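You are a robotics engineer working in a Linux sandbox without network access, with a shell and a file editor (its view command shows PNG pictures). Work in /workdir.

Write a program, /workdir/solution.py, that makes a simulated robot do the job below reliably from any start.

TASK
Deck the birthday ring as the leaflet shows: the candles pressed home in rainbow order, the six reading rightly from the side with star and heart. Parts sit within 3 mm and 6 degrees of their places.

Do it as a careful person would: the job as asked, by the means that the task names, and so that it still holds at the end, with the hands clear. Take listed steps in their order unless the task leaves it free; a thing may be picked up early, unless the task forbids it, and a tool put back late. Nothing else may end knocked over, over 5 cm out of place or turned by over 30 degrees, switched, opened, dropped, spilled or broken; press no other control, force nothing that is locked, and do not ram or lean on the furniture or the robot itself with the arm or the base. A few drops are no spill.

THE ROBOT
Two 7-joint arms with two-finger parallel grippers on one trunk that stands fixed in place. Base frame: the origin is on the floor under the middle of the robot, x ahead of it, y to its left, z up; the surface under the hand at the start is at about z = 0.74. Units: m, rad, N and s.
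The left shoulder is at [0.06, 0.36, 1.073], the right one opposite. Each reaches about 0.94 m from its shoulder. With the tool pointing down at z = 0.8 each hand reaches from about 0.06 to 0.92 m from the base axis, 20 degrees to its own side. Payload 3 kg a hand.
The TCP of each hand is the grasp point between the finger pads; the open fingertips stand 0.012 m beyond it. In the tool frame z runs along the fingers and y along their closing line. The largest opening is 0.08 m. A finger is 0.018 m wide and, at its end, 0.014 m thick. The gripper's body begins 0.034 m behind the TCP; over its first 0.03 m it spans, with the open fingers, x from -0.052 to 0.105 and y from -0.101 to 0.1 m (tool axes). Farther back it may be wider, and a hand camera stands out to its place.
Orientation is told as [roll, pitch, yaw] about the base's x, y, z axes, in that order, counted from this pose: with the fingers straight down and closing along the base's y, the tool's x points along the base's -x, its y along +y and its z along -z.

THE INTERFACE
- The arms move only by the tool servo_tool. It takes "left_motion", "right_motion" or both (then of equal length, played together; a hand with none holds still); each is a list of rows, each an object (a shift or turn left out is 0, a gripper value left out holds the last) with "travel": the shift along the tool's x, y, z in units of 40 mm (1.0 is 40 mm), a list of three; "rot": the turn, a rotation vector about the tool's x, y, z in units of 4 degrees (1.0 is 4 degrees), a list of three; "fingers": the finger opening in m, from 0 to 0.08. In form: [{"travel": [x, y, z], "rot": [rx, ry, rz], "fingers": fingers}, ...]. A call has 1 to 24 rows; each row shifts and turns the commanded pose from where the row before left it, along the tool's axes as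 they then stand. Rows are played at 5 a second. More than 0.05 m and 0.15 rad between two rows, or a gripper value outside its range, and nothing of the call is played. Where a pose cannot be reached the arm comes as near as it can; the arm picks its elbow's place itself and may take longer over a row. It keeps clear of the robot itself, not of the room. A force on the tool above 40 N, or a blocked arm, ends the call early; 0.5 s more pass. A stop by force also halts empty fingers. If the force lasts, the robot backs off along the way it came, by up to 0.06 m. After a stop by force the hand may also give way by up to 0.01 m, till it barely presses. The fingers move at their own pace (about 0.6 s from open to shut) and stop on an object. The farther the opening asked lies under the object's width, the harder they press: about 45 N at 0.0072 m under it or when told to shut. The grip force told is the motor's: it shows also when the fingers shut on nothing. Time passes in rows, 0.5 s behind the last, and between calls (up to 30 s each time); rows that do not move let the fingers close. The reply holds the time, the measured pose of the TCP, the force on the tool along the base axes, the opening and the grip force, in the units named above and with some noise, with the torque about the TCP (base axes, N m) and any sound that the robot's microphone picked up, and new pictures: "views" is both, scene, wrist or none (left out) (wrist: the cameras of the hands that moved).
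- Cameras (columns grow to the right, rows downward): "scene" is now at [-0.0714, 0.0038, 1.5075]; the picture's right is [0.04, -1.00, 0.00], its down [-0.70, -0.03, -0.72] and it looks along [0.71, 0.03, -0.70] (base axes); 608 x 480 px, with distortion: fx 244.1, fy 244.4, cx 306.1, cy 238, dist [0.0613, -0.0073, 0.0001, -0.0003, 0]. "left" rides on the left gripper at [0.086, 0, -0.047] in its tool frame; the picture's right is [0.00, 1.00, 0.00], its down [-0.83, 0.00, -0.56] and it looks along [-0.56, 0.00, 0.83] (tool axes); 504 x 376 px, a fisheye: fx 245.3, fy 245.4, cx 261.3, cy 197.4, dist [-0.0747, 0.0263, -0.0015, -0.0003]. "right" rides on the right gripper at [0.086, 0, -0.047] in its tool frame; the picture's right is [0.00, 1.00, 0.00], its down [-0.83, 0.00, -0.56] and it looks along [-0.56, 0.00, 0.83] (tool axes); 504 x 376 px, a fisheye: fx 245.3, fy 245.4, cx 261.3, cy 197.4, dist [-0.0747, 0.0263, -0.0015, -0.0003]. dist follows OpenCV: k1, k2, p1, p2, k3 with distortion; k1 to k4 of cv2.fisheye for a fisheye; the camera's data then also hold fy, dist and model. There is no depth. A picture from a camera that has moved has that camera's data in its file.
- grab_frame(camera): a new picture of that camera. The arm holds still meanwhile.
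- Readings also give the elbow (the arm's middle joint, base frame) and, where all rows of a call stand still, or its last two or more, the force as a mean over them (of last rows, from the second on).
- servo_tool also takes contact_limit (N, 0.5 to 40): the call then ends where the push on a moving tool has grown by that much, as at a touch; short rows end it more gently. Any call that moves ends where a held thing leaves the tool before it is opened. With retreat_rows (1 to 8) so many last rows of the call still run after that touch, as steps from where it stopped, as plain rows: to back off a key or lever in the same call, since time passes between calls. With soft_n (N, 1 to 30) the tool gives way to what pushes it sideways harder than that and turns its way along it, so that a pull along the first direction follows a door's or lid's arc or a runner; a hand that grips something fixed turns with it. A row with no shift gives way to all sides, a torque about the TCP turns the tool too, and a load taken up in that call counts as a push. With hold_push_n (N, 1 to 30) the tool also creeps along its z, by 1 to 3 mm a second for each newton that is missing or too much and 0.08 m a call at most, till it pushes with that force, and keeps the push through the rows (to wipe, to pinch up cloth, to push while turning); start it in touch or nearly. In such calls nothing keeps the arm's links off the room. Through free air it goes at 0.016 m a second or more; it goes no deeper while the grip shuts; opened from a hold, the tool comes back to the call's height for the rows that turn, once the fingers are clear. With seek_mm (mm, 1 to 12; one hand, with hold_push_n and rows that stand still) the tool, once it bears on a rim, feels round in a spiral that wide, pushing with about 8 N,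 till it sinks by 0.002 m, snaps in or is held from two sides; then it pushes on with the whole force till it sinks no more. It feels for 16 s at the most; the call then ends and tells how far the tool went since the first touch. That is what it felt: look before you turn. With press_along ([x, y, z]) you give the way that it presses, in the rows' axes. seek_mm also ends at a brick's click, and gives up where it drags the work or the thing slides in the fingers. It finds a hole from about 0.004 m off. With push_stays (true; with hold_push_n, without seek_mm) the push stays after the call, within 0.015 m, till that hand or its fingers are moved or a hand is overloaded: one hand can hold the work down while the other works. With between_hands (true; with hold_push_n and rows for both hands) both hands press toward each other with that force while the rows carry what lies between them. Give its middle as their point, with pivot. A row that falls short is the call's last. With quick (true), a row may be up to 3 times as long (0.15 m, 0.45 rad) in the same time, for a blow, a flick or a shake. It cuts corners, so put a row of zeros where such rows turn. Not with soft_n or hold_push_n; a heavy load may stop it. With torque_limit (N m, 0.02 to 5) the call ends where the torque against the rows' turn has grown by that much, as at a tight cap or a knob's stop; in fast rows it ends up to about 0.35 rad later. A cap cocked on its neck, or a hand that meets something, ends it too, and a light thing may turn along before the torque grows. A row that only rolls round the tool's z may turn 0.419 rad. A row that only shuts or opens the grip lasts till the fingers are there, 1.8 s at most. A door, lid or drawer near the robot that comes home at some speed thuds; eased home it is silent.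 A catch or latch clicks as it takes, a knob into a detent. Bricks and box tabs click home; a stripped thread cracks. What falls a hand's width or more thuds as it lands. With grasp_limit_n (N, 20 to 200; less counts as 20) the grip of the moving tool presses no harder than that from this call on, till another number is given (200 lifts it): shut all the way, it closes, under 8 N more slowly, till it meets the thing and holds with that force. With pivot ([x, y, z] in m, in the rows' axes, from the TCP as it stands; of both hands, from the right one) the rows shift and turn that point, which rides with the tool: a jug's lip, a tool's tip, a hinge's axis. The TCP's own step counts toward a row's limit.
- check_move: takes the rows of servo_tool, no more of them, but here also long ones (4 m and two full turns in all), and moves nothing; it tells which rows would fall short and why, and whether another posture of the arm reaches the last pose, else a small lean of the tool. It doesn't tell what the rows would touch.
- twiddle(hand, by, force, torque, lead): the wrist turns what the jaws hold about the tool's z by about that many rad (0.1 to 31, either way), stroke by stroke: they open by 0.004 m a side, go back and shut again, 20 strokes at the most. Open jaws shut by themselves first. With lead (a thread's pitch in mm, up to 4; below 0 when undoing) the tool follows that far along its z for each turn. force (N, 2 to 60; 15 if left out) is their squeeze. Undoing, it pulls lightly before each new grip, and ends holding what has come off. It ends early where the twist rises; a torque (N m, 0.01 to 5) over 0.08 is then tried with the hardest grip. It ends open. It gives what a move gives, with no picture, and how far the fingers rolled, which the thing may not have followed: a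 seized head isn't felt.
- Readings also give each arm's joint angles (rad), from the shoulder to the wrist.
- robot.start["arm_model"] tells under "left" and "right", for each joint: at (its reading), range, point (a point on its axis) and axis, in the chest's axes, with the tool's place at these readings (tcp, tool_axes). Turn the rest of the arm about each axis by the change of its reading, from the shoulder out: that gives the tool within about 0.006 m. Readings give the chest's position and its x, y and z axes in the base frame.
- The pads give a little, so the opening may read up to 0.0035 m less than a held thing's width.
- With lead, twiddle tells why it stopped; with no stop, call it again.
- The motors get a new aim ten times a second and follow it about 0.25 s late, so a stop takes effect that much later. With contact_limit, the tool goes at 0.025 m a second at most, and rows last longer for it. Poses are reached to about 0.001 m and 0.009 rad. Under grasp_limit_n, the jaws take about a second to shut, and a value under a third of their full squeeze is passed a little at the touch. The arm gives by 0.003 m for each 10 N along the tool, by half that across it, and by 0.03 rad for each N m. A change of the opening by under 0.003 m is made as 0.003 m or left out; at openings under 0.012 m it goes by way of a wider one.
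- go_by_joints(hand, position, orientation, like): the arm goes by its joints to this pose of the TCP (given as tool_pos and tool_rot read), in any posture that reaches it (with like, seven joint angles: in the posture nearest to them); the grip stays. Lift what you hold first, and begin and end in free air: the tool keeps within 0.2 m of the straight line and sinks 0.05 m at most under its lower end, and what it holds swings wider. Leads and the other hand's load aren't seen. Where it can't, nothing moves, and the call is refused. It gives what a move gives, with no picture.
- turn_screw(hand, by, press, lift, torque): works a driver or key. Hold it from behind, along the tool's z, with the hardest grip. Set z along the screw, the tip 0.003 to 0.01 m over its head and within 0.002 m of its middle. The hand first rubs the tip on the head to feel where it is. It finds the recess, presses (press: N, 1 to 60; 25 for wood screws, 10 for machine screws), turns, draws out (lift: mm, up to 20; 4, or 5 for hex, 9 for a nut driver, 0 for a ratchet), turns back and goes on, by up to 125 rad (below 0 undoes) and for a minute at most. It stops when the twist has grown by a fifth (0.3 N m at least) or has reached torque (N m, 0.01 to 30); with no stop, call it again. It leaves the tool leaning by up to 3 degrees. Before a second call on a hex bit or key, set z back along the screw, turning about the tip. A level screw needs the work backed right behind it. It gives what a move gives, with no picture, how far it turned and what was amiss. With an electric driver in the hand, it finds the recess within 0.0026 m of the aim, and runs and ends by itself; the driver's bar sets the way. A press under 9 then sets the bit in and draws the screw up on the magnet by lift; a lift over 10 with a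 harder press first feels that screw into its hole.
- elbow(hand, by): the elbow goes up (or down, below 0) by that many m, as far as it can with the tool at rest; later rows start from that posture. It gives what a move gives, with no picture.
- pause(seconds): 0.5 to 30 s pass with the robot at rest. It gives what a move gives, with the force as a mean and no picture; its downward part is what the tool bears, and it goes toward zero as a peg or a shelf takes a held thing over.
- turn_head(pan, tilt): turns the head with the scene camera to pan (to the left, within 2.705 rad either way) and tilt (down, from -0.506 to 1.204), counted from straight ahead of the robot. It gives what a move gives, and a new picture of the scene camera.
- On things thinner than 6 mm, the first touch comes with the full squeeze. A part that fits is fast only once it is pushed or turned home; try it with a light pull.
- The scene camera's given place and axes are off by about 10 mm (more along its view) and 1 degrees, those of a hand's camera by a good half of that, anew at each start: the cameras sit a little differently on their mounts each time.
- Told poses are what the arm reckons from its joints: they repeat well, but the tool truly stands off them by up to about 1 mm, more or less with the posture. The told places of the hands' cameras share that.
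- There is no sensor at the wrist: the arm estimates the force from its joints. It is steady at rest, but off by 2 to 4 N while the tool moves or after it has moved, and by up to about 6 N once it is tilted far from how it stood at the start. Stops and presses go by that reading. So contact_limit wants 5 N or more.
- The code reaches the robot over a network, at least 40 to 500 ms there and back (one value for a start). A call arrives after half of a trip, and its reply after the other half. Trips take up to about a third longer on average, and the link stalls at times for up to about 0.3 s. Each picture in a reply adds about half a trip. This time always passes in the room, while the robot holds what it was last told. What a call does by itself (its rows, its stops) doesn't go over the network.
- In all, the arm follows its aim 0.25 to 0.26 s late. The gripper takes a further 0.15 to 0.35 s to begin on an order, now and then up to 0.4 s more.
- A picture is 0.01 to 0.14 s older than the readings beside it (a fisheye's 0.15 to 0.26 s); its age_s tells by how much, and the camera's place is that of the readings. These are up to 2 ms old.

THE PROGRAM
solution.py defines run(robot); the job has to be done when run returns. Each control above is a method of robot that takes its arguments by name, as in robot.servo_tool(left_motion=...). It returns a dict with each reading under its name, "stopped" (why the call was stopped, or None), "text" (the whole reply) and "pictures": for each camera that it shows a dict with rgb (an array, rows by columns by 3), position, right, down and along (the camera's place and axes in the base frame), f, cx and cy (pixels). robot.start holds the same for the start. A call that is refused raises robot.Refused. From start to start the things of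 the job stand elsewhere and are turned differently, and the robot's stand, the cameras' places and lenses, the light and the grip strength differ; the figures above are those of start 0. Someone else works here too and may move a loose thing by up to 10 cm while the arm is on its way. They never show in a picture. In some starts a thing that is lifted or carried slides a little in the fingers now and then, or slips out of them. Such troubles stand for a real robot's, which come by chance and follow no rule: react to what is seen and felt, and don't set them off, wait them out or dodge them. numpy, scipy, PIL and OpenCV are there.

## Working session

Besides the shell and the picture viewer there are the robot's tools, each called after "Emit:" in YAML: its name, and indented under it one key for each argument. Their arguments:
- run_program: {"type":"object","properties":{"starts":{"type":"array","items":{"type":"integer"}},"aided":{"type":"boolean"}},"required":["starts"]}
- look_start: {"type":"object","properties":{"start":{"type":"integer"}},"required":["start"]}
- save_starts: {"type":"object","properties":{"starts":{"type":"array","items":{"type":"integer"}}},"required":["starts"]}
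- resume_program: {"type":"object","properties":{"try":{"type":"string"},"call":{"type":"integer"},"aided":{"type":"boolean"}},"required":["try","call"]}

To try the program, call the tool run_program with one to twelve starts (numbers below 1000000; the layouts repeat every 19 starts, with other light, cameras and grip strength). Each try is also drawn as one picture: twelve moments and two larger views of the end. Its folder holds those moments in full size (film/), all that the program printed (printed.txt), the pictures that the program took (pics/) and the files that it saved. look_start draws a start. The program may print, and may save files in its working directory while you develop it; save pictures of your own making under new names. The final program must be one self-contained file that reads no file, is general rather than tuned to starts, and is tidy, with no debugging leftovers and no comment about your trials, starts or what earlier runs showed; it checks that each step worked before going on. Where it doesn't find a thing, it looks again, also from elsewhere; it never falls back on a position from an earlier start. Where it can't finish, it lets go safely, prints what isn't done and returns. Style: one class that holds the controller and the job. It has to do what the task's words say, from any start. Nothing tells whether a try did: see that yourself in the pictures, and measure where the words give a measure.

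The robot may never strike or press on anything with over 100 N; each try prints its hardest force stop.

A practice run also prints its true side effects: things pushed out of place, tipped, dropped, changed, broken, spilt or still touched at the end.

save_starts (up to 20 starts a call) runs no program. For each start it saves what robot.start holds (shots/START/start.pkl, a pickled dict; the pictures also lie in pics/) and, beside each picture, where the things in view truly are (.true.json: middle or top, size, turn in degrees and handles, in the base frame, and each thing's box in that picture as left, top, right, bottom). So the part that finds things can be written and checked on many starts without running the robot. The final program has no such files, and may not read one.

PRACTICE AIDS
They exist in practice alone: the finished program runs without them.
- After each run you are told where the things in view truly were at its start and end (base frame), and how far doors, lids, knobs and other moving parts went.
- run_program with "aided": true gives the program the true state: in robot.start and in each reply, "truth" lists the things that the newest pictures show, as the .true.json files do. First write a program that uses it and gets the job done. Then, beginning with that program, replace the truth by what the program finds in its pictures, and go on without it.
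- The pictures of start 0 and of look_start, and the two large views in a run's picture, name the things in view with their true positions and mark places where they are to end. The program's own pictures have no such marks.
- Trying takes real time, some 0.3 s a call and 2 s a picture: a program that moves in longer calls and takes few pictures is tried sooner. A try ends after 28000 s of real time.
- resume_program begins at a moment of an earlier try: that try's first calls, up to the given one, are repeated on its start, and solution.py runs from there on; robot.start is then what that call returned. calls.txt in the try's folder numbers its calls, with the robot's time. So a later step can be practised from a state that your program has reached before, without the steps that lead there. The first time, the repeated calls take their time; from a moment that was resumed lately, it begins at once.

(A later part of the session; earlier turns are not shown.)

```bash
cd /workdir && cat dev/p5_job.py
```

```text
class RingDecker:
    """Moves the robot, keeps track of where things are, and does the job step by step."""

    def __init__(self, robot):
        self.robot = robot
        self.state = robot.start
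        self.hand = None  # the hand at work; the other one is parked
        self.mounts = {}  # each hand camera's mounting error, once measured
        self.ring = None
        self.ring_views = []
        self.leaflet = None
        self.stands = []
        self.parts = {}  # the pose of each part that has been found
        self.seats = {}  # the poses, in the ring's frame, of those that stand in the ring
        self.held = None  # the held part's pose in the tool's frame
        self.snaps = 0
        self.pressed = set()  # the candles that were heard to snap home

    # ---------------------------------------------------------------- moving

    @property
    def tool(self):
        pose = pose_at(self.state[f"{self.hand}_tool_pos"])
        pose[:3, :3] = Rotation.from_euler("xyz", self.state[f"{self.hand}_tool_rot"]).as_matrix()
        return pose @ FINGERS_DOWN

    @property
    def width(self):
        return self.state[f"{self.hand}_width"]

    @property
    def holding(self):
        return self.held is not None and self.width > 0.004

    def play(self, rows, **options):
        """Plays rows on the working hand; tells whether they ran to their end."""
        for first in range(0, len(rows), 24):
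            motion = {f"{self.hand}_motion": rows[first:first + 24]}
            self.state = self.robot.servo_tool(**motion, **options)
            self.snaps += "snap" in self.state["text"]
            if self.state["stopped"]:
                return False
        return True

    def fingers(self, opening):
        self.play([{"fingers": opening}] + [{"travel": [0, 0, 0]}] * 2)

    def move(self, goal, step=0.04, **options):
        return self.play(rows_along([self.tool] + way_between(self.hand, self.tool, goal, step)),
                         **options)

    def settle(self, goal, tolerance=0.0006):
        """Corrects what a move has left between the tool and its goal."""
        for _ in range(4):
            if distance(self.tool, goal) < tolerance:
                break
            if not self.move(goal, 0.01):
                return False
        return distance(self.tool, goal) < 0.005

    def travel(self, goal, opening=None):
        """Goes up, across and down to the goal, drawing the arm in where reach or room is short."""
        start, end = raised(self.tool), raised(goal)
        leaflet = np.zeros((0, 4)) if self.leaflet is None else leaflet_balls(self.leaflet)
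        for back in np.arange(0, 0.21, 0.04):
            stops = [self.tool, start, self.drawn_in(start, back), self.drawn_in(end, back), end, goal]
            legs = [way_between(self.hand, a, b) if not np.allclose(a, b) else []
                    for a, b in zip(stops, stops[1:])]
            if all(arm_state(self.hand, pose)[0] < STRETCH and clearance(pose, 0.08, leaflet) > 0.015
                   for pose in legs[2][:-1]):
                break
        rows = rows_along(stops[:1] + sum(legs, []))
        if opening is not None and rows:
            rows[min(len(legs[0]), len(rows) - 1)]["fingers"] = opening
        return self.play(rows) and self.settle(goal, 0.004)

    def drawn_in(self, pose, by):
        return shifted(pose, circle(-by, 1, bearing(self.hand, pose[:3, 3]))[0])

    def park(self):
        """Takes the working hand out to its side, clear of the other one and of the head's view."""
        if self.hand is not None:
            side = SIDE[self.hand]
            self.travel(tool_pose([0.36, side * 0.56, 1.06], side * 0.3), 0.08)

    def use(self, hand):
        if hand != self.hand:
            self.park()
            self.hand = hand
        if hand not in self.mounts:
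            self.calibrate()

    def push_down(self, depth, force):
        """Goes straight down by that much, or until the push has grown to that force."""
        return self.move(shifted(self.tool, [0, 0, -depth]), 0.002, contact_limit=force)

    def ease(self):
        """Takes back what push is left, so that the hand stays put when it lets go."""
        for _ in range(3):
            push = self.state[f"{self.hand}_wrist_force"][2]
            if push < 6:
                break
            self.move(shifted(self.tool, [0, 0, (push - 2) / ARM_STIFFNESS]))

    # ---------------------------------------------------------------- seeing

    def look(self):
        self.play([{"travel": [0, 0, 0]}], views="wrist")
        return make_view(self.state["pictures"][self.hand], self.mounts.get(self.hand, np.zeros(6)))

    def look_at(self, spot, turn=0.0, tilt=0.0):
        """A view of a spot from travel height, turned from the arm's own bearing by `turn`."""
        heading = bearing(self.hand, spot) + SIDE[self.hand] * turn
        back = circle(0.04 + 0.25 * tilt, 1, heading)[0]
        pose = tool_pose([*(spot - back)[:2], TRAVEL_HEIGHT], heading, tilt)
        leaflet = leaflet_balls(self.leaflet)
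        for _ in range(40):
            if arm_state(self.hand, pose)[0] < 0.69 and clearance(pose, 0.08, leaflet) > 0.035:
                break
            pose = self.drawn_in(pose, 0.01)
        self.travel(pose, 0.08)
        return self.look()

    def overview(self):
        """Parks the hand, and gives the head camera's view with the ring's rough pose in it."""
        self.park()
        for pan in (None, 0.25, -0.25, 0.0):
            reply = (self.robot.grab_frame(camera="scene") if pan is None
                     else self.robot.turn_head(pan=pan, tilt=0.8))
            view = make_view(reply["pictures"]["scene"], np.zeros(6))
            ring, met = refine([view], "ring", None, search_ring(view),
                               [0.02, 0.02, 0.02, 1e-3, 1e-3, 0.1], reaches=(3, 2, 2))
            if met > 0.35:
                view.pose = shifted(view.pose, [0, 0, RING_TOP - ring[2, 3]])
                return view, ring
        raise RuntimeError("the ring can't be seen")

    def set_ring(self, seen):
        self.ring = pose_at([*seen[:2, 3], RING_TOP], yaw_of(seen))
        for name, seat in self.seats.items():
            self.parts[name] = self.ring @ seat

    def fit_ring(self, view, anywhere=True):
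        """The ring's pose as this view shows it, or None; may look all over, should it have moved."""
        level = [0.003, 0.005, 0.005] if self.hand in self.mounts else [0.02, 0.02, 0.02]
        slack = [0.01, 0.01, *level, 0.1]
        pose, met = refine([view], "ring", None, self.ring, slack, reaches=(12, 6, 3, 2))
        if anywhere and met < 0.7:
            other = refine([view], "ring", None, search_ring(view), slack)
            if places_met(view, other[0]) > 1.15 * places_met(view, pose) + 5:
                pose, met = other
        return pose if met > (0.45 if anywhere else 0.3) and places_met(view, pose) > 25 else None

    def calibrate(self):
        """Measures how the working hand's camera sits, from views of the ring from several sides."""
        for attempt in range(3):
            views = [self.look_at(self.ring[:3, 3], turn + 0.15 * attempt, tilt)
                     for turn, tilt in ((-1.4, 0), (-0.3, 0.35), (0.3, -0.12), (1.2, 0))]
            poses = [self.fit_ring(view) for view in views]
            if all(pose is not None for pose in poses):
                mount, ring, errors = fit_mount(views, poses)
                if max(errors) < 1.5:
                    self.mounts[self.hand] = mount
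                    self.set_ring(ring)
                    self.leaflet = fit_leaflet(views, self.leaflet)
                    self.ring_views = views
                    return
            self.set_ring(self.overview()[1])
        raise RuntimeError(f"the {self.hand} camera can't be measured against the ring")

    def locate(self, name, views, *ways):
        """Looks for a part in one of these sets of postures; notes its pose if it is there."""
        twin = self.parts.get({"star": "yellow", "yellow": "star"}.get(name))
        pose, score = max((search_part(views, name, postures, twin) for postures in ways),
                          key=lambda found: found[1])
        if score < 0.4:
            return False
        pose, met = fit_part(views, name, pose, 0.01)
        if met < 0.35 or overlap(views, name, shape_of(name, pose), pose) < 0.45:
            return False
        self.parts[name] = pose
        self.seats.pop(name, None)
        if any(distance(pose, self.ring @ place_of(place)) < 0.006 for place in PLACES):
            self.seats[name] = np.linalg.inv(self.ring) @ pose
        return True

    def guess_spots(self, names, views):
        """Where the colours of these parts show in the views, best guess first."""
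        found = [search_part(views, name, postures(name)[::2])
                 for name in names for postures in (standing_postures, lying_postures)]
        found.sort(key=lambda pair: -pair[1])
        return [carry(pose, [0, 0, 0.04]) for pose, score in found if score > 0.2]

    def search_spot(self, spot, missing):
        """Views a spot from two sides, notes what stands there, and gives what is still missing."""
        self.use(min(HANDS, key=lambda hand: np.linalg.norm(spot - SHOULDERS[hand])
                     - 0.12 * (hand == self.hand)))
        views = [self.look_at(spot, turn) for turn in (0.7, -0.7)]
        ring = self.fit_ring(views[1])
        if ring is not None and distance(ring, self.tool) < 0.25:
            self.set_ring(ring)
        for name, pose in list(self.parts.items()):
            if name not in self.seats and distance(pose, pose_at(spot)) < 0.2:
                self.locate(name, views, standing_postures(name))
        levels = np.linspace(TABLE, RING_TOP, 3)
        return views, [name for name in missing
                       if not self.locate(name, views, standing_postures(name))
                       and not self.locate(name, views, *(lying_postures(name, z) for z in levels))]

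    def find(self, names, spots):
        """Looks closely at the spots, then all over the table, until these parts are located."""
        missing = list(names)
        for name in missing:
            self.parts.pop(name, None)
            self.seats.pop(name, None)
        sweep = [np.array([x, y, TABLE]) for y in (0.4, 0.13, -0.13, -0.4) for x in (0.75, 0.45)]
        spots, visited, asked_head = list(spots), [], False
        while missing and len(visited) < 16:
            if not spots and not asked_head:
                spots, asked_head = self.guess_spots(missing, self.overview()[:1])[:3], True
            if not spots and not sweep:
                break
            spot = (spots or sweep).pop(0)
            if all(np.linalg.norm((spot - other)[:2]) > 0.04 for other in visited):
                visited.append(spot)
                views, missing = self.search_spot(spot, missing)
                spots = self.guess_spots(missing, views)[:1] + spots
        if missing:
            raise RuntimeError(f"can't find the {', '.join(missing)}")

    def track_held(self, name, view, anywhere=True):
        """Measures the part in the fingers again; gives how far its foot has moved, or None."""
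        shape, before = FREE_SHAPES[name], self.tool @ self.held
        pinch = np.linalg.inv(self.held)[:3, 3]
        pose, met = refine([view], name, shape, before, [0.0006, 0.0006, 0.0002] + [0.006] * 3,
                           pivot=pinch, reaches=(4, 3, 2))
        if anywhere:
            guesses = [before @ pose_at([0, 0, -slide]) for slide in np.arange(-0.012, 0.04, 0.002)]
            guess = max(guesses, key=lambda guess: overlap([view], name, shape, guess))
            slid = refine([view], name, shape, guess, [0.0006, 0.0006, 0.02] + [0.03] * 3,
                          before, pinch, (10, 5, 3, 2))
            if overlap([view], name, shape, slid[0]) > overlap([view], name, shape, pose) + 0.02:
                pose, met = slid
        if not self.holding or met < 0.3:
            return None
        self.held = np.linalg.inv(self.tool) @ pose
        return distance(pose, before)

    def shows_seated(self, name, view):
        """Whether a view shows the part at its seat in the ring."""
        ring = self.fit_ring(view)
        if ring is None:
            return False
        self.set_ring(ring)
        due, spin = ring @ self.seats[name], 0.1 if name in FIGURES else 1e-4
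        pose, met = refine([view], name, SEATED_SHAPES[name], due,
                           [0.001, 0.001, 0.005, 0.05, 0.05, spin])
        return met > 0.3 and agrees(name, pose, due)

    # ---------------------------------------------------------------- handling one part

    def obstacles(self, name, squeeze):
        """All but that part, as balls; the margin kept from the leaflet is less by `squeeze`."""
        others = [part_balls(other, pose) for other, pose in self.parts.items() if other != name]
        return np.vstack([ring_balls(self.ring), leaflet_balls(self.leaflet) - [0, 0, 0, squeeze],
                          *self.stands, *others])

    def plan(self, name, squeeze=0.0):
        """The next transfer of a part: home, or to a free place from where home is easier."""
        obstacles = self.obstacles(name, squeeze)
        best = plan_transfer(name, self.parts[name], name, self.ring, obstacles)
        total = best.cost
        for place in CANDLES if name in CANDLES else FIGURES:
            free = all(distance(seat, place_of(place)) > 0.02 for seat in self.seats.values())
            if total > RELAY_COST and place != name and free:
                first = plan_transfer(name, self.parts[name], place, self.ring, obstacles)
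                if first.cost + RELAY_COST < total:
                    second = plan_transfer(name, self.ring @ first.seat, name, self.ring, obstacles)
                    if first.cost + second.cost + RELAY_COST < total:
                        best, total = first, first.cost + second.cost + RELAY_COST
        if total == np.inf and squeeze < 0.01:
            return self.plan(name, squeeze + 0.004)
        best.cost, best.squeeze = total, squeeze
        return best

    def let_go(self, opening):
        self.ease()
        self.fingers(opening)
        self.held = None
        self.move(above_parts(self.tool, opening), 0.015)

    def reach_for(self, name, plan):
        """Brings the open fingers round the part, after a last look; gives its pose, or None."""
        planned = self.parts[name]
        if not (self.travel(above_parts(planned @ plan.grip, plan.opening), plan.opening)
                and self.locate(name, [self.look()], [planned])):
            return None
        pose = min((self.parts[name] @ turn for turn in symmetries(name)),
                   key=lambda turned: np.linalg.norm(turn_between(turned, planned)))
        if distance(pose, planned) > 0.008 or np.linalg.norm(turn_between(pose, planned)) > 0.2:
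            return None
        goal = pose @ plan.grip
        self.settle(above_parts(goal, plan.opening), 0.001)
        self.move(goal, 0.005, contact_limit=8)
        return pose if distance(self.tool, goal) < 0.004 and self.settle(goal, 0.001) else None

    def pick(self, name, plan):
        """Takes the part and lifts it to travel height; tells whether it is firmly in the fingers."""
        self.use(plan.hand)
        pose = self.reach_for(name, plan)
        if pose is not None:
            self.fingers(0.0)
        thickness = 0.015 if name in CANDLES else 0.052 if by_edges(name, plan.grip) else 0.008
        if pose is None or abs(self.width - thickness) > 0.004 + 0.05 * thickness:
            self.let_go(plan.opening)
            return False
        self.parts[name] = pose = fit_part([self.look()], name, pose, 0.002)[0]
        self.held = np.linalg.inv(self.tool) @ pose
        self.seats.pop(name, None)
        if not lies(pose):
            self.move(shifted(self.tool, HOVER * pose[:3, 2]), 0.007)
        self.move(raised(self.tool), 0.015)
        slid = self.track_held(name, self.look())
        if slid is None or slid > 0.005 + 0.005 * lies(pose):
            self.put_back(name, plan)
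        return self.holding

    def aim(self, name, plan, anywhere=False):
        """The tool pose at which the part hovers over its place, from a fresh look; or None."""
        view = self.look()
        ring = self.fit_ring(view, anywhere)
        if self.track_held(name, view, anywhere) is None or ring is None:
            return None
        self.set_ring(ring)
        hover = self.ring @ plan.seat
        hover[:3, 3] = carry(ring, plan.seat[:3, 3] + [0, 0, HOVER])
        return hover @ np.linalg.inv(self.held)

    def approach(self, name, plan):
        """Carries the part until it hovers over its place, following the ring if that has moved."""
        for _ in range(4):
            grip = np.linalg.inv(self.held)
            cost, plan.seat = best_setting(self.hand, name, plan.place, grip, self.ring,
                                           self.obstacles(name, plan.squeeze + 0.002))
            if cost == np.inf or not self.holding:
                return False
            arrived = self.travel(raised(self.ring @ plan.seat @ grip))
            goal = self.aim(name, plan, anywhere=True)
            if arrived and goal is not None and np.linalg.norm((goal - self.tool)[:2, 3]) < 0.015:
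                if (self.move(shifted(goal, [0, 0, 0.03]), 0.03)
                        and self.move(goal, 0.005, contact_limit=8)):
                    return True
        return False

    def lower(self, aim):
        """Lowers the part from where `aim` has it hover, trying nearby where it meets a rim."""
        for offset in [np.zeros(3)] * 2 + list(circle(0.0015, 4)) + list(circle(0.0025, 6)):
            goal = aim()
            if goal is None or not self.holding:
                return False
            self.settle(shifted(goal, offset))
            self.push_down(HOVER - 0.003, 8)
            if goal[2, 3] - self.tool[2, 3] > HOVER - 0.008:
                return self.holding
            self.move(goal, 0.01)
        return False

    def put_back(self, name, plan):
        """Returns a part that is still held to where it was taken from, and lets go."""
        if self.holding:
            origin = self.parts[name]
            origin = origin if lies(origin) else pose_at(origin[:3, 3], yaw_of(origin))
            hover = shifted(origin, [0, 0, HOVER]) @ np.linalg.inv(self.held)
            self.travel(shifted(hover, [0, 0, 0.02]))
            self.lower(lambda: hover)
        self.let_go(plan.opening)

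    def press_held(self, name):
        """Pushes the held part to the bottom of its hole: a candle until it snaps or slides."""
        snaps, bottom = self.snaps, self.tool[2, 3] - 0.003
        for force in (15, 22, 29) if name in CANDLES else (8,):
            if self.snaps == snaps and self.tool[2, 3] > bottom - 0.005:
                self.push_down(self.tool[2, 3] - bottom + 0.003 + force / ARM_STIFFNESS, force)
                self.ease()
        if self.snaps > snaps:
            self.pressed.add(name)

    def press_from_above(self, name):
        """Presses a candle that stands in its socket home with the tips of the shut fingers."""
        plan = self.plan(name)
        if plan.cost == np.inf:
            return
        self.use(plan.hand)
        tool = self.parts[name] @ plan.grip
        tool = shifted(tool, carry(self.parts[name], [0, 0, 0.11]) - carry(tool, [0, 0, 0.012]))
        if not (self.travel(shifted(tool, [0, 0, 0.02]), 0.0) and self.settle(tool)):
            return
        snaps = self.snaps
        for force in (20, 28, 35):
            if self.snaps == snaps:
                self.push_down(self.tool[2, 3] - tool[2, 3] + 0.018 + force / ARM_STIFFNESS, force)
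        if self.snaps > snaps:
            self.pressed.add(name)
        self.move(shifted(tool, [0, 0, 0.02]), 0.015)

    def transfer(self, name, plan):
        """Picks the part up and sets it at the planned place; tells whether it now sits there."""
        if not self.pick(name, plan):
            return False
        if not any(self.approach(name, plan) and self.lower(lambda: self.aim(name, plan))
                   for _ in range(2)):
            self.put_back(name, plan)
            return False
        if plan.place == name:
            self.press_held(name)
        self.let_go(plan.opening)
        self.seats[name] = plan.seat
        self.set_ring(self.ring)
        return self.shows_seated(name, self.look()) or name in self.pressed

    # ---------------------------------------------------------------- the job

    def is_home(self, name):
        return name in self.seats and agrees(name, self.seats[name], place_of(name), 0.006)

    def survey(self):
        for hand in HANDS:
            self.park()
            self.hand = hand
        view, ring = self.overview()
        self.set_ring(ring)
        self.leaflet = search_leaflet(view)
        self.calibrate()
        for group in (CANDLES, FIGURES):
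            spots = self.guess_spots(group, self.ring_views)
            self.find(group, [np.median(spots, 0)] if spots else [])
        self.stands = [stand_balls(name, pose) for name, pose in self.parts.items() if not lies(pose)]

    def do_step(self, names):
        """Brings the parts of one of the leaflet's steps home, the more awkward one first."""
        for _ in range(10 * len(names)):
            plans = {name: self.plan(name) for name in names if not self.is_home(name)}
            possible = [name for name in plans if plans[name].cost < np.inf]
            if not possible:
                break
            name = max(possible, key=lambda part: round(plans[part].cost / RELAY_COST))
            if not self.transfer(name, plans[name]):
                self.find([name], [self.tool[:3, 3], self.parts[name][:3, 3]])
            if name in CANDLES and self.is_home(name) and name not in self.pressed:
                self.press_from_above(name)
        left = [name for name in names if not self.is_home(name)]
        if left:
            raise RuntimeError(f"found no way to set the {' and the '.join(left)}")

    def inspect(self):
        """Looks the ring over from two sides, and finds the parts that don't show at their places."""
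        views = [self.look_at(self.ring[:3, 3], turn) for turn in (0.7, -0.7)]
        amiss = [name for name in PLACES if not any(self.shows_seated(name, view) for view in views)]
        self.find(amiss, [self.parts[name][:3, 3] for name in amiss])
        self.pressed = {name for name in self.pressed if self.is_home(name)}

    def report(self):
        astray = [name for name in PLACES if not self.is_home(name)]
        loose = [name for name in CANDLES if self.is_home(name) and name not in self.pressed]
        if astray:
            print(f"Not at its place: {', '.join(astray)}.")
        if loose:
            print(f"Not heard to snap home: {', '.join(loose)}.")
        if not astray and not loose:
            print("The ring is decked.")

    def run(self):
        try:
            self.survey()
            for _ in range(3):
                for names in STEPS:
                    self.do_step(names)
                self.inspect()
                if all(self.is_home(name) for name in PLACES):
                    break
        except (RuntimeError, self.robot.Refused) as trouble:
            print(f"Stopped: {trouble}.")
            if self.holding:
                self.push_down((self.tool @ self.held)[2, 3] - TABLE, 8)
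                self.let_go(0.08)
        self.park()
        self.report()


def run(robot):
    RingDecker(robot).run()
```

```bash
cd /workdir && cat dev/p3_vision.py
```

```text
def make_view(picture, mount):
    """A picture with its camera, whose told pose is corrected by the twist `mount`."""
    told = pose_at(picture["position"])
    axes = np.array([picture["right"], picture["down"], picture["along"]]).T
    told[:3, :3] = Rotation.from_matrix(axes).as_matrix()
    rgb = np.asarray(picture["rgb"], np.float32)
    r, g, b = cv2.split(cv2.GaussianBlur(rgb, (0, 0), 0.7))
    chroma = np.array([r - b, (2 * g - r - b) / np.sqrt(3)]) / (r + g + b + 8)
    bins = np.round((np.clip(chroma, -0.8, 0.8) / 1.6 + 0.5) * (CHROMA_BINS - 1)).astype(int)
    view = SimpleNamespace(
        rgb=rgb, code=bins[0] * CHROMA_BINS + bins[1], maps={}, told=told, pose=told @ twist(mount),
        focal=np.array([picture["f"], picture["fy"]]), fisheye=picture["model"] == "fisheye",
        centre=np.array([picture["cx"], picture["cy"]]), dist=np.array(picture["dist"], float))
    rows, columns = np.indices(rgb.shape[:2])
    valid = np.zeros(rgb.shape[:2], bool)
    valid[3:-3, 3:-3] = True
    if view.fisheye:
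        valid &= np.hypot(columns - view.centre[0], rows - view.centre[1]) < 0.94 * view.focal[0]
    fingers = (rows > 0.6 * len(rows)) * view.fisheye * likeness(view, "grey")
    view.valid = valid.astype(np.float32)
    view.open = (view.valid * (1 - fingers)).astype(np.float32)
    return view


def likeness(view, material):
    if material not in view.maps:
        view.maps[material] = LIKELIHOOD[material][view.code]
    return view.maps[material]


def lens(view, t):
    """The lens's stretch at an angle (fisheye) or a tangent (else) off its axis."""
    terms = view.dist[:4] if view.fisheye else view.dist[:2]
    return 1 + sum(k * t ** (2 * i + 2) for i, k in enumerate(terms))


def project(view, points):
    local = (points - view.pose[:3, 3]) @ view.pose[:3, :3]
    off = np.hypot(local[..., 0], local[..., 1]) + 1e-9
    t = np.minimum(np.arctan2(off, local[..., 2]), 1.5 if view.fisheye else 1.15)
    t = t if view.fisheye else np.tan(t)
    return local[..., :2] * (t * lens(view, t) / off)[..., None] * view.focal + view.centre


def on_level(view, pixel, height):
    """Where a pixel's ray meets that height within the work area, or None."""
    x = (pixel - view.centre) / view.focal
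    t = off = np.linalg.norm(x) + 1e-9
    for _ in range(10):
        t = off / lens(view, t)
    t = t if view.fisheye else np.arctan(t)
    ray = view.pose[:3, :3] @ np.r_[x / off * np.sin(t), np.cos(t)]
    spot = view.pose[:3, 3] + ray * (height - view.pose[2, 3]) / min(ray[2], -1e-6)
    return spot if (WORK_AREA[0] < spot[:2]).all() and (spot[:2] < WORK_AREA[1]).all() else None


def sample(image, pixels):
    """Image values at a two-dimensional array of pixels; zero outside."""
    pixels = pixels.astype(np.float32)
    return cv2.remap(image, pixels[..., 0], pixels[..., 1], cv2.INTER_LINEAR)


def solve(residuals, x, slack, scale):
    """Robust least squares on pixel residuals, with x held near zero within `slack`."""
    for _ in range(6):
        r = residuals(x)
        jacobian = np.array([(residuals(x + 1e-5 * e) - r) / 1e-5 for e in np.eye(len(x))])
        weighted = jacobian / (scale ** 2 + r ** 2) / 4
        x = x - np.linalg.solve(weighted @ jacobian.T + np.diag(slack ** -2.0),
                                weighted @ r + x / slack ** 2)
    return x


def silhouette(view, shape, pose):
    """A shape's mask in a window of the picture, the window, and its pieces' outlines."""
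    pixels = np.split(project(view, carry(pose, np.vstack(shape))).astype(np.float32),
                      np.cumsum([len(piece) for piece in shape])[:-1])
    low, high = np.vstack(pixels).min(0), np.vstack(pixels).max(0)
    pad = 4 + 0.15 * (high - low).max()
    size = np.array(view.valid.shape[::-1])
    low = np.clip(low - pad, 0, size - 2).astype(int)
    high = np.clip(high + pad, low + 2, size).astype(int)
    mask = np.zeros(3 * (high - low)[::-1], np.uint8)
    hulls = [cv2.convexHull(p, returnPoints=False)[:, 0] for p in pixels]
    for p, hull in zip(pixels, hulls):
        cv2.fillConvexPoly(mask, np.round((p[hull] - low) * 3 + 1).astype(np.int32), 255)
    mask = cv2.resize(mask, tuple(high - low), interpolation=cv2.INTER_AREA) / np.float32(255)
    return mask, np.s_[low[1]:high[1], low[0]:high[0]], pixels, hulls


def overlap(views, name, shape, pose):
    """How well a part at that pose explains its colour in the views, from 0 to 1."""
    total, weight = 0.0, 0.15
    for view in views:
        mask, window, _, _ = silhouette(view, shape, pose)
        own = likeness(view, name)[window] * view.valid[window]
        other = view.open[window] * np.clip(1 - likeness(view, "painted")[window], 0, 1)
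        hit, miss = (own * mask).sum(), (other * mask).sum()
        seen = (hit + miss) / (mask.sum() + 20)
        total += seen * hit / (own.sum() + miss + 1)
        weight += seen
    return total / weight


def part_edges(view, shape, pose):
    """Points of a shape on its outline in a view, with the outline's outward normals."""
    mask, window, pixels, hulls = silhouette(view, shape, pose)
    points, normals = [], []
    for piece, p, hull in zip(shape, pixels, hulls):
        for a, b in zip(hull, np.roll(hull, -1)):
            step = p[b] - p[a]
            length = np.linalg.norm(step) + 1e-6
            count = int(min(length, 300) / 2.5) + 1
            points += [piece[a] + (piece[b] - piece[a]) * (i + 0.5) / count for i in range(count)]
            normals += [np.array([step[1], -step[0]]) / length] * count
    points, normals = np.array(points), np.array(normals)
    at = project(view, carry(pose, points))
    beyond = at + 2.0 * normals - [window[1].start, window[0].start]
    free = np.nonzero(sample(mask, beyond[None])[0] < 0.15)[0]
    free = free[np.unique(np.round(at[free] / 2), axis=0, return_index=True)[1]]
    return points[free], normals[free]


def ring_edges_in(view, pose):
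    """The ring's edge points that stand out in a view, with their normals off the wood."""
    points, ways = carry(pose, RING_POINTS), RING_WAYS @ pose[:3, :3].T
    at = project(view, points)
    along = project(view, points + 1e-4 * np.cross(pose[:3, 2], ways)) - at
    normals = along[:, ::-1] * [1, -1] / (np.linalg.norm(along, axis=1)[:, None] + 1e-12)
    normals *= np.sign(((project(view, points + 1e-4 * ways) - at) * normals).sum(1))[:, None]
    shown = ((view.pose[:3, 3] - points) * ways).sum(1) < 0
    shown |= ~RING_RIMS
    return RING_POINTS[shown], normals[shown]


def match_edges(view, name, shape, pose, reach):
    """Finds the edges of a part or the ring within `reach` pixels of where that pose puts them."""
    if name == "ring":
        points, normals = ring_edges_in(view, pose)
        own = likeness(view, "wood")
        signal = own * view.rgb[..., 2]
    else:
        points, normals = part_edges(view, shape, pose)
        signal = own = likeness(view, name)
    if len(points) == 0:
        return points, normals, normals, 0
    steps = np.arange(-reach - 3, reach + 3.1, 0.5)
    at = project(view, carry(pose, points))
    lines = at[:, None] + steps[:, None] * normals[:, None]
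    slope = np.linalg.norm(gaussian_filter1d(sample(view.rgb, lines), 1.4, 1, order=1), axis=2)
    level, own = sample(signal, lines), sample(own * view.valid, lines)
    fall = 1 - level[:, 10:] / (level[:, :-10] + 1e-3)
    gate = (own[:, :-10] > 0.5) & (fall > 0.25) & (sample(view.valid, lines)[:, 10:] > 0.9)
    before, middle, after = slope[:, 4:-6], slope[:, 5:-5], slope[:, 6:-4]
    strength = middle * gate * (middle >= before) * (middle > after)
    best = np.arange(len(points)), strength.argmax(1)
    found = strength[best] > 1.5
    bend = np.minimum(before[best] - 2 * middle[best] + after[best], -1e-6)
    offset = steps[5:-5][best[1]] + 0.25 * (before[best] - after[best]) / bend
    expected = sample(view.open, at[None])[0] > 0.5
    return points[found], (at + offset[:, None] * normals)[found], normals[found], expected.sum()


def edge_errors(view, pose, match):
    points, pixels, normals, _ = match
    return ((project(view, carry(pose, points)) - pixels) * normals).sum(1)


def refine(views, name, shape, pose, slack, prior=None, pivot=(0, 0, 0), reaches=(6, 3, 2)):
    """Fits a pose to edges, within `slack` of the prior; gives it with the share of edges met."""
    hinge, back = (pose if prior is None else prior) @ pose_at(pivot), pose_at(-np.array(pivot))
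    start = pose @ pose_at(pivot)
    x = np.r_[(np.linalg.inv(hinge) @ start)[:3, 3], turn_between(hinge, start)]

    def errors(y):
        return np.concatenate([edge_errors(view, hinge @ twist(y) @ back, match)
                               for view, match in zip(views, matches)])

    for reach in reaches:
        matches = [match_edges(view, name, shape, hinge @ twist(x) @ back, reach) for view in views]
        x = solve(errors, x, np.array(slack), reach / 4)
    met = (np.abs(errors(x)) < 1.0).sum() / (sum(match[3] for match in matches) + 20)
    return hinge @ twist(x) @ back, met


def level_map(view, image, height, xs, ys):
    x, y = np.meshgrid(xs, ys, indexing="ij")
    return sample(image, project(view, np.stack([x, y, np.full_like(x, height)], -1)))


def search_ring(view):
    """The ring's rough pose in one view: a wooden annulus, turned so that its places fit."""
    xs, ys = (np.arange(low, high, 0.004) for low, high in WORK_AREA.T)
    clear = view.open * (1 - likeness(view, "painted"))
    wood = level_map(view, clear * (2 * likeness(view, "wood") - 1), RING_TOP, xs, ys)
    radius = np.hypot(*np.mgrid[-38:39, -38:39]) * 0.004
    kernel = np.where((radius > RING_INNER) & (radius < RING_OUTER), 1.0, -0.8 * (radius < 0.15))
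    score = np.minimum(cv2.filter2D(wood, -1, kernel),
                       2.5 * cv2.filter2D(wood, -1, np.maximum(kernel, 0)))
    i, j = np.unravel_index(score.argmax(), score.shape)
    pose, _ = refine([view], "ring", None, pose_at([xs[i], ys[j], RING_TOP]),
                     [0.01, 0.01, 0.02, 0.01, 0.01, 1e-4], reaches=(24, 12, 5))
    turns = [pose @ pose_at(yaw=yaw) for yaw in np.radians(np.arange(0, 40, 2.0))]
    pose = max(turns, key=lambda turned: places_met(view, turned))
    turns = [pose @ pose_at(yaw=yaw) for yaw in np.radians(np.arange(0, 360, 40))]
    return max(turns, key=lambda turned: places_met(view, turned))


def places_met(view, pose):
    """How many edge points of the ring's sockets and slots are found where that pose puts them."""
    match = match_edges(view, "ring", None, pose, 2)
    inside = np.abs(np.hypot(match[0][:, 0], match[0][:, 1]) - RING_PLACES) < 0.02
    return np.exp(-edge_errors(view, pose, match)[inside] ** 2 / 4).sum()


def fit_mount(views, poses):
    """The camera's mounting twist and the ring's pose, from the ring as fitted in each view."""
    matches = [match_edges(view, "ring", None, pose, 2) for view, pose in zip(views, poses)]
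    flat = pose_at([*np.median([p[:2, 3] for p in poses], 0), RING_TOP], yaw_of(poses[0]))

    def errors(x):
        for view in views:
            view.pose = view.told @ twist(x[:6])
        return [edge_errors(view, flat @ twist(x[6:]), m) for view, m in zip(views, matches)]

    x = np.zeros(12)
    slack = np.array([0.01, 0.01, 0.02, 0.03, 0.03, 0.03, 0.1, 0.1, 1e-4, 1e-4, 1e-4, 1.0])
    for scale in (10, 2, 0.7):
        x = solve(lambda y: np.concatenate(errors(y)), x, slack, scale)
    return x[:6], flat @ twist(x[6:]), [np.median(np.abs(e)) for e in errors(x)]


def search_part(views, name, postures, taken=None):
    """The pose that best explains a part's colour: one of the postures at a blob not `taken`."""
    shape = shape_of(name, postures[0])
    middle = (np.vstack(shape).min(0) + np.vstack(shape).max(0)) / 2
    guesses, spots = list(postures[:1]), []
    for view in views:
        _, _, stats, centres = cv2.connectedComponentsWithStats(
            (likeness(view, name) * view.valid > 0.5).astype(np.uint8))
        for blob in 1 + np.argsort(-stats[1:, cv2.CC_STAT_AREA])[:5]:
            spot = on_level(view, centres[blob], carry(postures[0], middle)[2])
            if (stats[blob, cv2.CC_STAT_AREA] > 15 and spot is not None
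                    and all(np.linalg.norm(spot - other) > 0.008 for other in spots)):
                spots.append(spot)
                guesses += [shifted(p, spot - carry(p, middle)) for p in postures]
    guesses = [p for p in guesses if taken is None or distance(p, taken) > 0.03]
    scored = sorted(((overlap(views, name, shape, p), p) for p in guesses), key=lambda s: -s[0])
    best = (0.0, None)
    for score, pose in scored[:4]:
        for step in (0.008, 0.004, 0.002, 0.001):
            for _ in range(6):
                centre = carry(pose, middle)
                trials = [shifted(pose, way) for way in circle(step, 6)]
                if len(postures) > 1:
                    trials += [pose_at(centre, turn * step) @ shifted(pose, -centre)
                               for turn in (-30, 30)]
                scores = [overlap(views, name, shape, trial) for trial in trials]
                if max(scores) <= score:
                    break
                score, pose = max(scores), trials[np.argmax(scores)]
        if score > best[0]:
            best = (score, pose)
    return best[1], best[0]


def fit_part(views, name, pose, give):
    """Fits a resting part within about `give` of a pose; it leans only where its edges say so."""
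    shape, spin = shape_of(name, pose), 0.1 if name in FIGURES else 1e-4
    if lies(pose):
        return refine(views, name, shape, pose, [give / 2] * 3 + [0.1, 0.1, spin], pivot=(0, 0, 0.045))
    upright, leaning = (refine(views, name, shape, pose, [give, give, 0.0006, lean, lean, spin],
                               pivot=(0, 0, 0.01), reaches=(8, 5, 3, 2)) for lean in (0.005, 0.05))
    return leaning if leaning[1] > upright[1] + 0.12 else upright


def leaflet_face(across, up):
    """Points of the leaflet's face in its own frame: mid lower edge, x away from the reader."""
    _, depth, height = LEAFLET
    share = np.asarray(up) / np.hypot(depth, height)
    return np.stack(np.broadcast_arrays(depth * share, across, TABLE + height * share), -1)


def leaflet_scores(view, guesses, margin):
    """For rows of x, y and yaw: how well pale paper ends at the leaflet's outline there."""
    half, slant = LEAFLET[0], np.hypot(*LEAFLET[1:])
    t = np.linspace(0.05, 0.95, 10)
    across, up, flat = (2 * t - 1) * half, t * slant, np.ones_like(t)
    points = np.stack([leaflet_face(np.r_[across, across, flat * (half - m), flat * (m - half)],
                                    np.r_[flat * m, flat * (slant - m), up, up])
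                       for m in (margin, -margin)]).reshape(-1, 3)
    x, y, yaw = guesses.T[..., None]
    cos, sin = np.cos(yaw), np.sin(yaw)
    pixels = project(view, np.stack(np.broadcast_arrays(
        x + cos * points[:, 0] - sin * points[:, 1], y + sin * points[:, 0] + cos * points[:, 1],
        points[:, 2]), -1))
    paper = view.rgb.min(2) * np.clip(1 - likeness(view, "wood") - likeness(view, "painted"), 0, 1)
    inside, outside = np.split(sample(paper, pixels), 2, axis=1)
    seen = np.minimum(*np.split(sample(view.open, pixels), 2, axis=1))
    return (seen * np.clip((inside - outside) / (inside + outside + 40), -0.2, 0.2)).mean(1) / 0.2


def fit_leaflet(views, pose):
    """The leaflet's pose near a rough one, narrowed down by its outline in the views."""
    guesses = np.array([[*pose[:2, 3], yaw_of(pose)]])
    for step, margin in ((0.015, 0.014), (0.006, 0.008), (0.002, 0.004)):
        around = np.mgrid[-2:3, -2:3, -2:3].reshape(3, -1).T * [step, step, 3 * step]
        guesses = (guesses[:, None] + around).reshape(-1, 3)
        scores = sum(leaflet_scores(view, guesses, margin) for view in views)
        guesses = guesses[np.argsort(-scores, kind="stable")[:3]]
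    return pose_at([*guesses[0, :2], 0], guesses[0, 2])


def search_leaflet(view):
    guesses = np.mgrid[0.5:1.15:0.02, -0.5:0.51:0.02, -0.8:0.81:0.1].reshape(3, -1).T
    scores = np.concatenate([leaflet_scores(view, some, 0.014) for some in np.array_split(guesses, 8)])
    x, y, yaw = guesses[scores.argmax()]
    return fit_leaflet([view], pose_at([x, y, 0], yaw))
```

```bash
cd /workdir && cat dev/p4_arm.py dev/debug.py dev/build.sh dev/show.py dev/summ.py dev/lib.py
```

```text
def tool_pose(position, heading=0.0, tilt=0.0):
    """Fingers down with the camera facing `heading`, then tipped that way by `tilt`."""
    return pose_at(position, heading) @ twist([0, 0, 0, 0, -tilt, 0]) @ FINGERS_DOWN


def bearing(hand, point):
    x, y = (point - SHOULDERS[hand])[:2]
    return np.arctan2(y, x)


def wrapped(angle):
    return (angle + np.pi) % (2 * np.pi) - np.pi


def arm_state(hand, pose):
    """How far the wrist is from the shoulder, and the last joint from its middle, at a tool pose."""
    x, y, z = (pose[:3, 3] - SHOULDERS[hand]) @ pose[:3, :3] - [0, 0, FLANGE]
    spin = wrapped(SIDE[hand] * np.arctan2(-y, -x) - SPIN_MIDDLE)
    return np.hypot(z, np.hypot(x, y) - WRIST_OFFSET), spin


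def within_reach(hand, pose):
    stretch, spin = arm_state(hand, pose)
    return 0.3 < stretch < STRETCH and abs(spin) < SPIN_RANGE


def way_between(hand, start, goal, step=0.04, turn=0.12):
    """Tool poses along a straight way, turning the way round that the last joint allows."""
    headings = [np.arctan2(-pose[0, 1], pose[1, 1]) for pose in (start, goal)]
    swing = wrapped(headings[1] - headings[0])
    needed = (SIDE[hand] * (arm_state(hand, goal)[1] - arm_state(hand, start)[1])
              + bearing(hand, goal[:3, 3]) - bearing(hand, start[:3, 3]))
    swing += 2 * np.pi * np.round((needed - swing) / (2 * np.pi))
    rest = turn_between(pose_at(yaw=swing) @ start, goal)
    count = int(max(distance(start, goal) / step, (abs(swing) + np.linalg.norm(rest)) / turn)) + 1
    poses = []
    for t in np.arange(1, count + 1) / count:
        poses.append(pose_at(yaw=t * swing) @ start @ twist([0, 0, 0, *(t * rest)]))
        poses[-1][:3, 3] = (1 - t) * start[:3, 3] + t * goal[:3, 3]
    return poses


def rows_along(poses):
    """Rows for servo_tool that lead from the first tool pose through the others."""
    return [{"travel": ((np.linalg.inv(a) @ b)[:3, 3] / 0.04).tolist(),
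             "rot": (np.degrees(turn_between(a, b)) / 4).tolist()} for a, b in zip(poses, poses[1:])]


def hand_boxes(opening):
    """The hand as boxes in the tool frame: their middles and half sizes."""
    half = opening / 2
    boxes = np.array([
        [(-0.010, half, -0.008), (0.010, half + 0.015, 0.012)],  # fingertips
        [(-0.010, -half - 0.015, -0.008), (0.010, -half, 0.012)],
        [(-0.012, half, -0.034), (0.012, half + 0.03, -0.008)],  # fingers
        [(-0.012, -half - 0.03, -0.034), (0.012, -half, -0.008)],
        [(-0.021, -0.092, -0.12), (0.021, 0.092, -0.034)],  # palm
        [(-0.014, -0.103, -0.12), (0.014, 0.103, -0.034)],
        [(-0.032, -0.06, -0.12), (0.032, 0.06, -0.062)],
        [(-0.054, -0.02, -0.11), (-0.02, 0.02, -0.042)],  # box opposite the camera
        [(0.066, -0.022, -0.085), (0.108, 0.022, -0.040)],  # camera and its bracket
        [(0.02, -0.022, -0.115), (0.09, 0.022, -0.058)],
        [(-0.065, -0.065, -0.27), (0.065, 0.065, -0.11)],  # wrist
    ])
    return boxes.mean(1), (boxes[:, 1] - boxes[:, 0]) / 2


def lowest_corners(pose, opening):
    middles, halves = hand_boxes(opening)
    return carry(pose, middles)[:, 2] - halves @ np.abs(pose[2, :3])


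def clearance(pose, opening, obstacles):
    """The hand's least distance from balls given as rows of x, y, z and radius."""
    middles, halves = hand_boxes(opening)
    local = (obstacles[:, :3] - pose[:3, 3]) @ pose[:3, :3]
    near = np.abs(local - [0, 0, -0.11]).max(1) < 0.22
    gaps = np.abs(local[near, None] - middles) - halves
    apart = np.linalg.norm(np.maximum(gaps, 0), axis=2) + np.minimum(gaps.max(2), 0)
    over_table = lowest_corners(pose, opening)[4:].min() - TABLE
    return min((apart - obstacles[near, 3:]).min(initial=0.05), over_table)


def part_balls(name, pose):
    if name in CANDLES:
        points, radius = np.linspace([0, 0, 0.0075], [0, 0, 0.0875], 11), 0.0075
    else:
        points, radius = np.vstack(FREE_SHAPES[name]) * [1, 0, 1], 0.002
        points = points[np.unique(np.round(points / 0.005), axis=0, return_index=True)[1]]
    return np.c_[carry(pose, points), np.full(len(points), radius)]


def ring_balls(pose):
    points = np.vstack([circle(0.087, 40), circle(0.113, 50)]) - [0, 0, 0.013]
    return np.c_[carry(pose, points), np.full(len(points), 0.014)]


def stand_balls(name, pose):
    """The wood of the stand round the hole in which a part stands at first."""
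    points = circle(0.022 if name in CANDLES else 0.034, 10) + [0, 0, 0.003]
    return np.c_[carry(pose, points), np.full(len(points), 0.014)]


def leaflet_balls(pose):
    """Large balls behind the leaflet's face, and small ones along its edges and its prop's."""
    half, depth, height = LEAFLET
    slant = np.hypot(depth, height)
    across, up = np.mgrid[0.026 - half:half - 0.026:13j, 0.02:slant - 0.026:10j].reshape(2, -1)
    face = leaflet_face(across, up) + 0.021 * np.array([height, 0, -depth]) / slant
    top = leaflet_face(np.array([-half, half]), slant)
    feet = [leaflet_face(np.array([-half, half]), 0.0) + [back, 0, 0] for back in (0, LEAFLET_PROP)]
    edges = np.vstack([np.linspace(*top, 32)] + [np.linspace(top, f, 24).reshape(-1, 3) for f in feet])
    return np.vstack([np.c_[carry(pose, points), np.full(len(points), radius)]
                      for points, radius in ((face, 0.03), (edges, 0.003))])


def raised(pose):
    return shifted(pose, [0, 0, max(TRAVEL_HEIGHT - pose[2, 3], 0)])


def above_parts(pose, opening):
    """That tool pose, lifted until the whole hand is above the standing parts."""
    return shifted(pose, [0, 0, max(ABOVE_PARTS - lowest_corners(pose, opening).min(), 0)])


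def pose_cost(hand, pose, opening, obstacles):
    """How awkward it is to lower the hand to this pose; infinite where it can't be done."""
    if not (within_reach(hand, pose) and within_reach(hand, raised(pose))):
        return np.inf
    room = min(clearance(pose, opening, obstacles), clearance(raised(pose), opening, obstacles))
    if room < 0.003:
        return np.inf
    stretch, spin = arm_state(hand, pose)
    return (2 * max(1 - room / 0.012, 0) ** 2 + 1.5 * (max(stretch - 0.67, 0) / 0.04) ** 2
            + 0.1 * abs(spin + SPIN_MIDDLE) + (spin / SPIN_RANGE) ** 8)


def best_setting(hand, name, place, grip, ring, obstacles):
    """The cost and the part's pose in the ring's frame for setting it at a place with that grip."""
    options = []
    for turn in symmetries(place):
        tool = ring @ place_of(place) @ turn @ grip
        facing = (ring[:3, 3] - tool[:3, 3]) @ tool[:3, 0] / RING_PLACES
        cost = pose_cost(hand, tool, opening_for(name, grip), obstacles) + 0.15 * facing
        options.append((cost, place_of(place) @ turn))
    return min(options, key=lambda option: option[0])


def by_edges(name, grip):
    return name in FIGURES and abs(grip[0, 1]) > 0.7


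def opening_for(name, grip):
    return 0.076 if by_edges(name, grip) else OPENING


def grips_on(name, pose, tilt):
    """Tool poses in the part's frame, in groups that differ only by a turn about its axis."""
    if not lies(pose):
        return [[turn @ tool_pose(GRIP_POINT[name], heading, tilt) for turn in symmetries(name)]
                for heading in ((0, np.pi) if name == "six" else (0,))]
    point, across = (GRIP_POINT[name], 0) if name in CANDLES else ((0, 0, WAIST[name]), np.pi / 2)
    underside = carry(pose, point)[2] - (0.0075 if name in CANDLES else 0.004)
    tools = [pose @ tool_pose(point, across + heading, tilt) for heading in (0, np.pi)]
    return [[np.linalg.inv(pose) @ shifted(tool, [0, 0, underside - lowest_corners(tool, 0)[0]])]
            for tool in tools if tool[2, 2] < 0]


def plan_transfer(name, pose, place, ring, obstacles):
    """The best hand and grip (the tool's pose in the part's frame) to bring a part to a place."""
    at_pick = np.vstack([obstacles, part_balls(name, pose)])
    best = SimpleNamespace(cost=np.inf)
    for tilt in sorted(np.radians(np.arange(-70, 71, 5)), key=abs):
        lean_cost = ((abs(tilt) - 0.75 * lies(pose)) / 0.35) ** 2
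        for hand in HANDS if lean_cost < best.cost else ():
            for grips in grips_on(name, pose, tilt):
                picks = [pose_cost(hand, pose @ grip, opening_for(name, grip), at_pick)
                         for grip in grips]
                if min(picks) < best.cost:
                    grip = grips[np.argmin(picks)]
                    cost, seat = best_setting(hand, name, place, grip, ring, obstacles)
                    cost += lean_cost + min(picks)
                    if cost < best.cost:
                        best = SimpleNamespace(cost=cost, hand=hand, grip=grip, place=place,
                                               seat=seat, opening=opening_for(name, grip))
    return best




# ---- development harness (not part of the final program)
def _install():
    import pickle, time
    out = open('trace.txt', 'w'); log = []
    def fmt(x):
        if isinstance(x, np.ndarray) and x.shape == (4, 4):
            return '<%.1f %.1f %.1f y%.1f l%.1f>' % (*(x[:3, 3] * 1000), np.degrees(yaw_of(x)), np.degrees(min(lean_of(x), np.pi - lean_of(x))))
        if isinstance(x, np.ndarray): return str(np.round(x, 3).tolist()) if x.size < 8 else '[..]'
        if isinstance(x, SimpleNamespace):
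            return 'view' if hasattr(x, 'rgb') else 'plan(%s %s %.1f)' % (getattr(x, 'hand', ''), getattr(x, 'place', ''), x.cost)
        if isinstance(x, (list, tuple)): return '[' + ','.join(fmt(i) for i in x[:9]) + ']'
        if isinstance(x, (float, np.floating)): return '%.4g' % x
        return '' if callable(x) else str(x)
    depth = [0]; G = globals(); me = []
    def say(s): out.write(' ' * depth[0] + s + '\n'); out.flush()
    def wrap(name):
        f = getattr(RingDecker, name)
        def g(self, *a, **k):
            me[:] = [self]
            big = name in ('transfer', 'find', 'calibrate', 'inspect', 'lower', 'press_held', 'press_from_above', 'pick', 'approach', 'put_back', 'overview')
            if big: say('%s %s' % (name.upper(), ' '.join(fmt(i) for i in a))); depth[0] += 1
            try: r = f(self, *a, **k)
            finally:
                if big: depth[0] -= 1
            if name == 'play':
                h = self.hand; s = self.state
                if 'views' in k: log.append(dict(n=len(log), hand=h, reply=dict(s), mount=self.mounts.get(h), held=self.held, ring=self.ring, parts=dict(self.parts), leaflet=self.leaflet))
                extra = [l for l in s['text'].replace(';', '\n').split('\n') if 'heard' in l or 'reach' in l]
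                say('~%d %s %s F%s w%.4f t%.0f %s %s %s' % (len(a[0]), h[0], fmt(self.tool), s[h + '_wrist_force'], self.width, s['clock'], 'pic%d' % (len(log) - 1) if 'views' in k else k or '', s['stopped'] or '', extra or ''))
            elif name == 'track_held': say('held %s moved %s' % (fmt(self.held), fmt(r)))
            elif name == 'locate': say('locate %s %s %s %s' % (a[0], len(a) - 2, r, fmt(self.parts.get(a[0]))))
            elif name == 'overview': say('ring %s' % fmt(r[1]))
            elif name == 'calibrate': say('mount %s ring %s leaflet %s' % (fmt(self.mounts[self.hand] * 1000), fmt(self.ring), fmt(self.leaflet)))
            else: say('%s %s -> %s' % (name, a[0] if a and isinstance(a[0], str) else '', fmt(r)))
            if name in ('approach', 'lower', 'transfer') and not r: print('!', name, a[0] if name != 'lower' else '', 't%.0f' % self.state['clock'])
            return r
        setattr(RingDecker, name, g)
    for n in 'play transfer find calibrate inspect lower press_held press_from_above pick approach put_back overview track_held locate shows_seated aim plan'.split(): wrap(n)
    def wrapf(name, show):
        f = G[name]
        def g(*a, **k):
            r = f(*a, **k); s = show(a, r)
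            if s: say(s)
            return r
        G[name] = g
    wrapf('refine', lambda a, r: '  fit %s %s met %.2f' % (a[1], fmt(r[0]), r[1]))
    wrapf('fit_mount', lambda a, r: '  mount errors %s' % fmt(r[2]))
    def run(robot):
        t = time.process_time()
        try: RingDecker(robot).run()
        finally: pickle.dump(log, open('log.pkl', 'wb')); print('cpu %.0f s' % (time.process_time() - t))
    G['run'] = run
_install()
cd /workdir; cat dev/p[1-5]_*.py > solution.py; [ "$1" = final ] || cat dev/debug.py >> solution.py; python3 -m py_compile solution.py; wc -l solution.py
"""show.py try n1 n2 ...: hand pictures with the believed poses, and the truth near the hand."""
exec(open('/workdir/dev/lib.py').read())
L=pickle.load(open(f'runs/{sys.argv[1]}/log.pkl','rb')); ims=[]
for n in map(int,sys.argv[2:]):
    e=L[n]; v=make_view(e['reply']['pictures'][e['hand']],np.zeros(6) if e['mount'] is None else e['mount'])
    ims.append(v.rgb)
    d=RingDecker(SimpleNamespace(start=e['reply'])); d.hand=e['hand']
    print(n,'t%.0f'%e['reply']['clock'],[(t['name'][-6:],t['centre'],t['yaw'],t['tilt']) for t in e['reply'].get('truth',[]) if np.linalg.norm(np.array(t['centre'])-d.tool[:3,3])<0.17 and (t['name'][-6:]!='candle' or t['tilt']>3)])
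save('v/a.png',grid(ims,min(3,len(ims))))
"""One line per try: pushes needed per insertion, snaps, failures, plans."""
import sys,re,glob
for pat in sys.argv[1:]:
  for d in sorted(glob.glob('/workdir/runs/'+pat),key=lambda s:(s.split('/')[-1][:3],int(s.split('start')[-1]))):
    try: T=open(d+'/trace.txt').read().split('\n')
    except Exception: continue
    o=[];n=0;ins=False;top=0
    for l in T:
        s=l.strip()
        if s.startswith('TRANSFER'): cur=s.split()[1][:3]+':'+s.split('(')[1][0]; n=0; ex=''; pl=s.split()[3]; ex+='' if pl==s.split()[1] else '>'+pl
        if s.startswith(('INSERT','LOWER')): ins=True
        if s.startswith(('insert','lower')): ins=False
        if ins and 'contact_limit' in s: n+=1
        if s.startswith('PUT_BACK'): ex+='B'
        if 'snap' in s: ex+='*'
        if s.startswith('press_from_above'): o.append('TOP'+ex[-1:])
        if s.startswith('shows_seated') and s.endswith('False'): o.append('?'+s.split()[1])
        if 'left the tool' in s: ex+='DROP'
        if 'fall short' in s or 'fell short' in s: ex+='SHORT'
        if s.startswith('held') and s.split()[-1]!='None' and float(s.split()[-1])>0.0025: ex+='(slid%.0f)'%(1000*float(s.split()[-1]))
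        if s.startswith('transfer'): o.append(cur+str(n)+ex+('' if s.endswith('True') else '!'))
    print(d.split('/')[-1],' '.join(o))
import glob,pickle,sys,time,json
for f in sorted(glob.glob('/workdir/dev/p[1-5]_*.py')): exec(compile(open(f).read(),f,'exec'))
np.set_printoptions(suppress=True,precision=2,linewidth=200)
def save(n,im): cv2.imwrite(n,cv2.cvtColor(np.ascontiguousarray(np.clip(im,0,255).astype(np.uint8)),cv2.COLOR_RGB2BGR))
def grid(ims,n):
    ims=list(ims)
    while len(ims)%n: ims.append(np.zeros_like(ims[0]))
    return np.vstack([np.hstack(ims[i:i+n]) for i in range(0,len(ims),n)])
def things(truth):
    out={}; cs=[t for t in truth if t['name']=='birthday candle']
    if len(cs)==6: out.update(zip(CANDLES,cs))
    for t in truth:
        k={'birthday ring':'ring','number six':'six','wooden star':'star','wooden heart':'heart','candle block':'block','figure holder':'holder','leaflet':'leaflet'}.get(t['name'])
        if k: out[k]=t
    return out
def wrapd(a): return (a+180)%360-180
def draw(view,items,k=2):
    im=cv2.resize(view.rgb,None,fx=k,fy=k,interpolation=cv2.INTER_CUBIC).clip(0,255).astype(np.uint8)
    for name,shape,pose in items:
        P=ring_edges_in(view,pose)[0] if name=='ring' else part_edges(view,shape,pose)[0]
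        if len(P):
            for u in project(view,carry(pose,P)): cv2.circle(im,tuple(np.round((u+.5)*k-.5).astype(int).tolist()),0 if k<2 else 1,(255,255,255),-1)
    return im
def loadpic(png):
    p=json.load(open(png[:-4]+'.json')); p['rgb']=cv2.imread(png)[...,::-1].copy(); return p
def standing(name):
    n=1 if name in CANDLES else 24 if name=='six' else 12
    return [pose_at([0,0,FOOT],np.radians(15*i)) for i in range(n)]
def drawleaf(im,v,p,k):
    s=np.hypot(*LEAFLET[1:]); t=np.linspace(0,1,20); h=LEAFLET[0]
    P=leaflet_face(np.r_[(2*t-1)*h,(2*t-1)*h,t*0+h,t*0-h],np.r_[t*0,t*0+s,t*s,t*s])
    for u in project(v,carry(p,P)): cv2.circle(im,tuple(np.round((u+.5)*k-.5).astype(int).tolist()),1,(255,0,0),-1)
    return im
sys.path.insert(0,'/workdir/dev'); from layouts import layout
```

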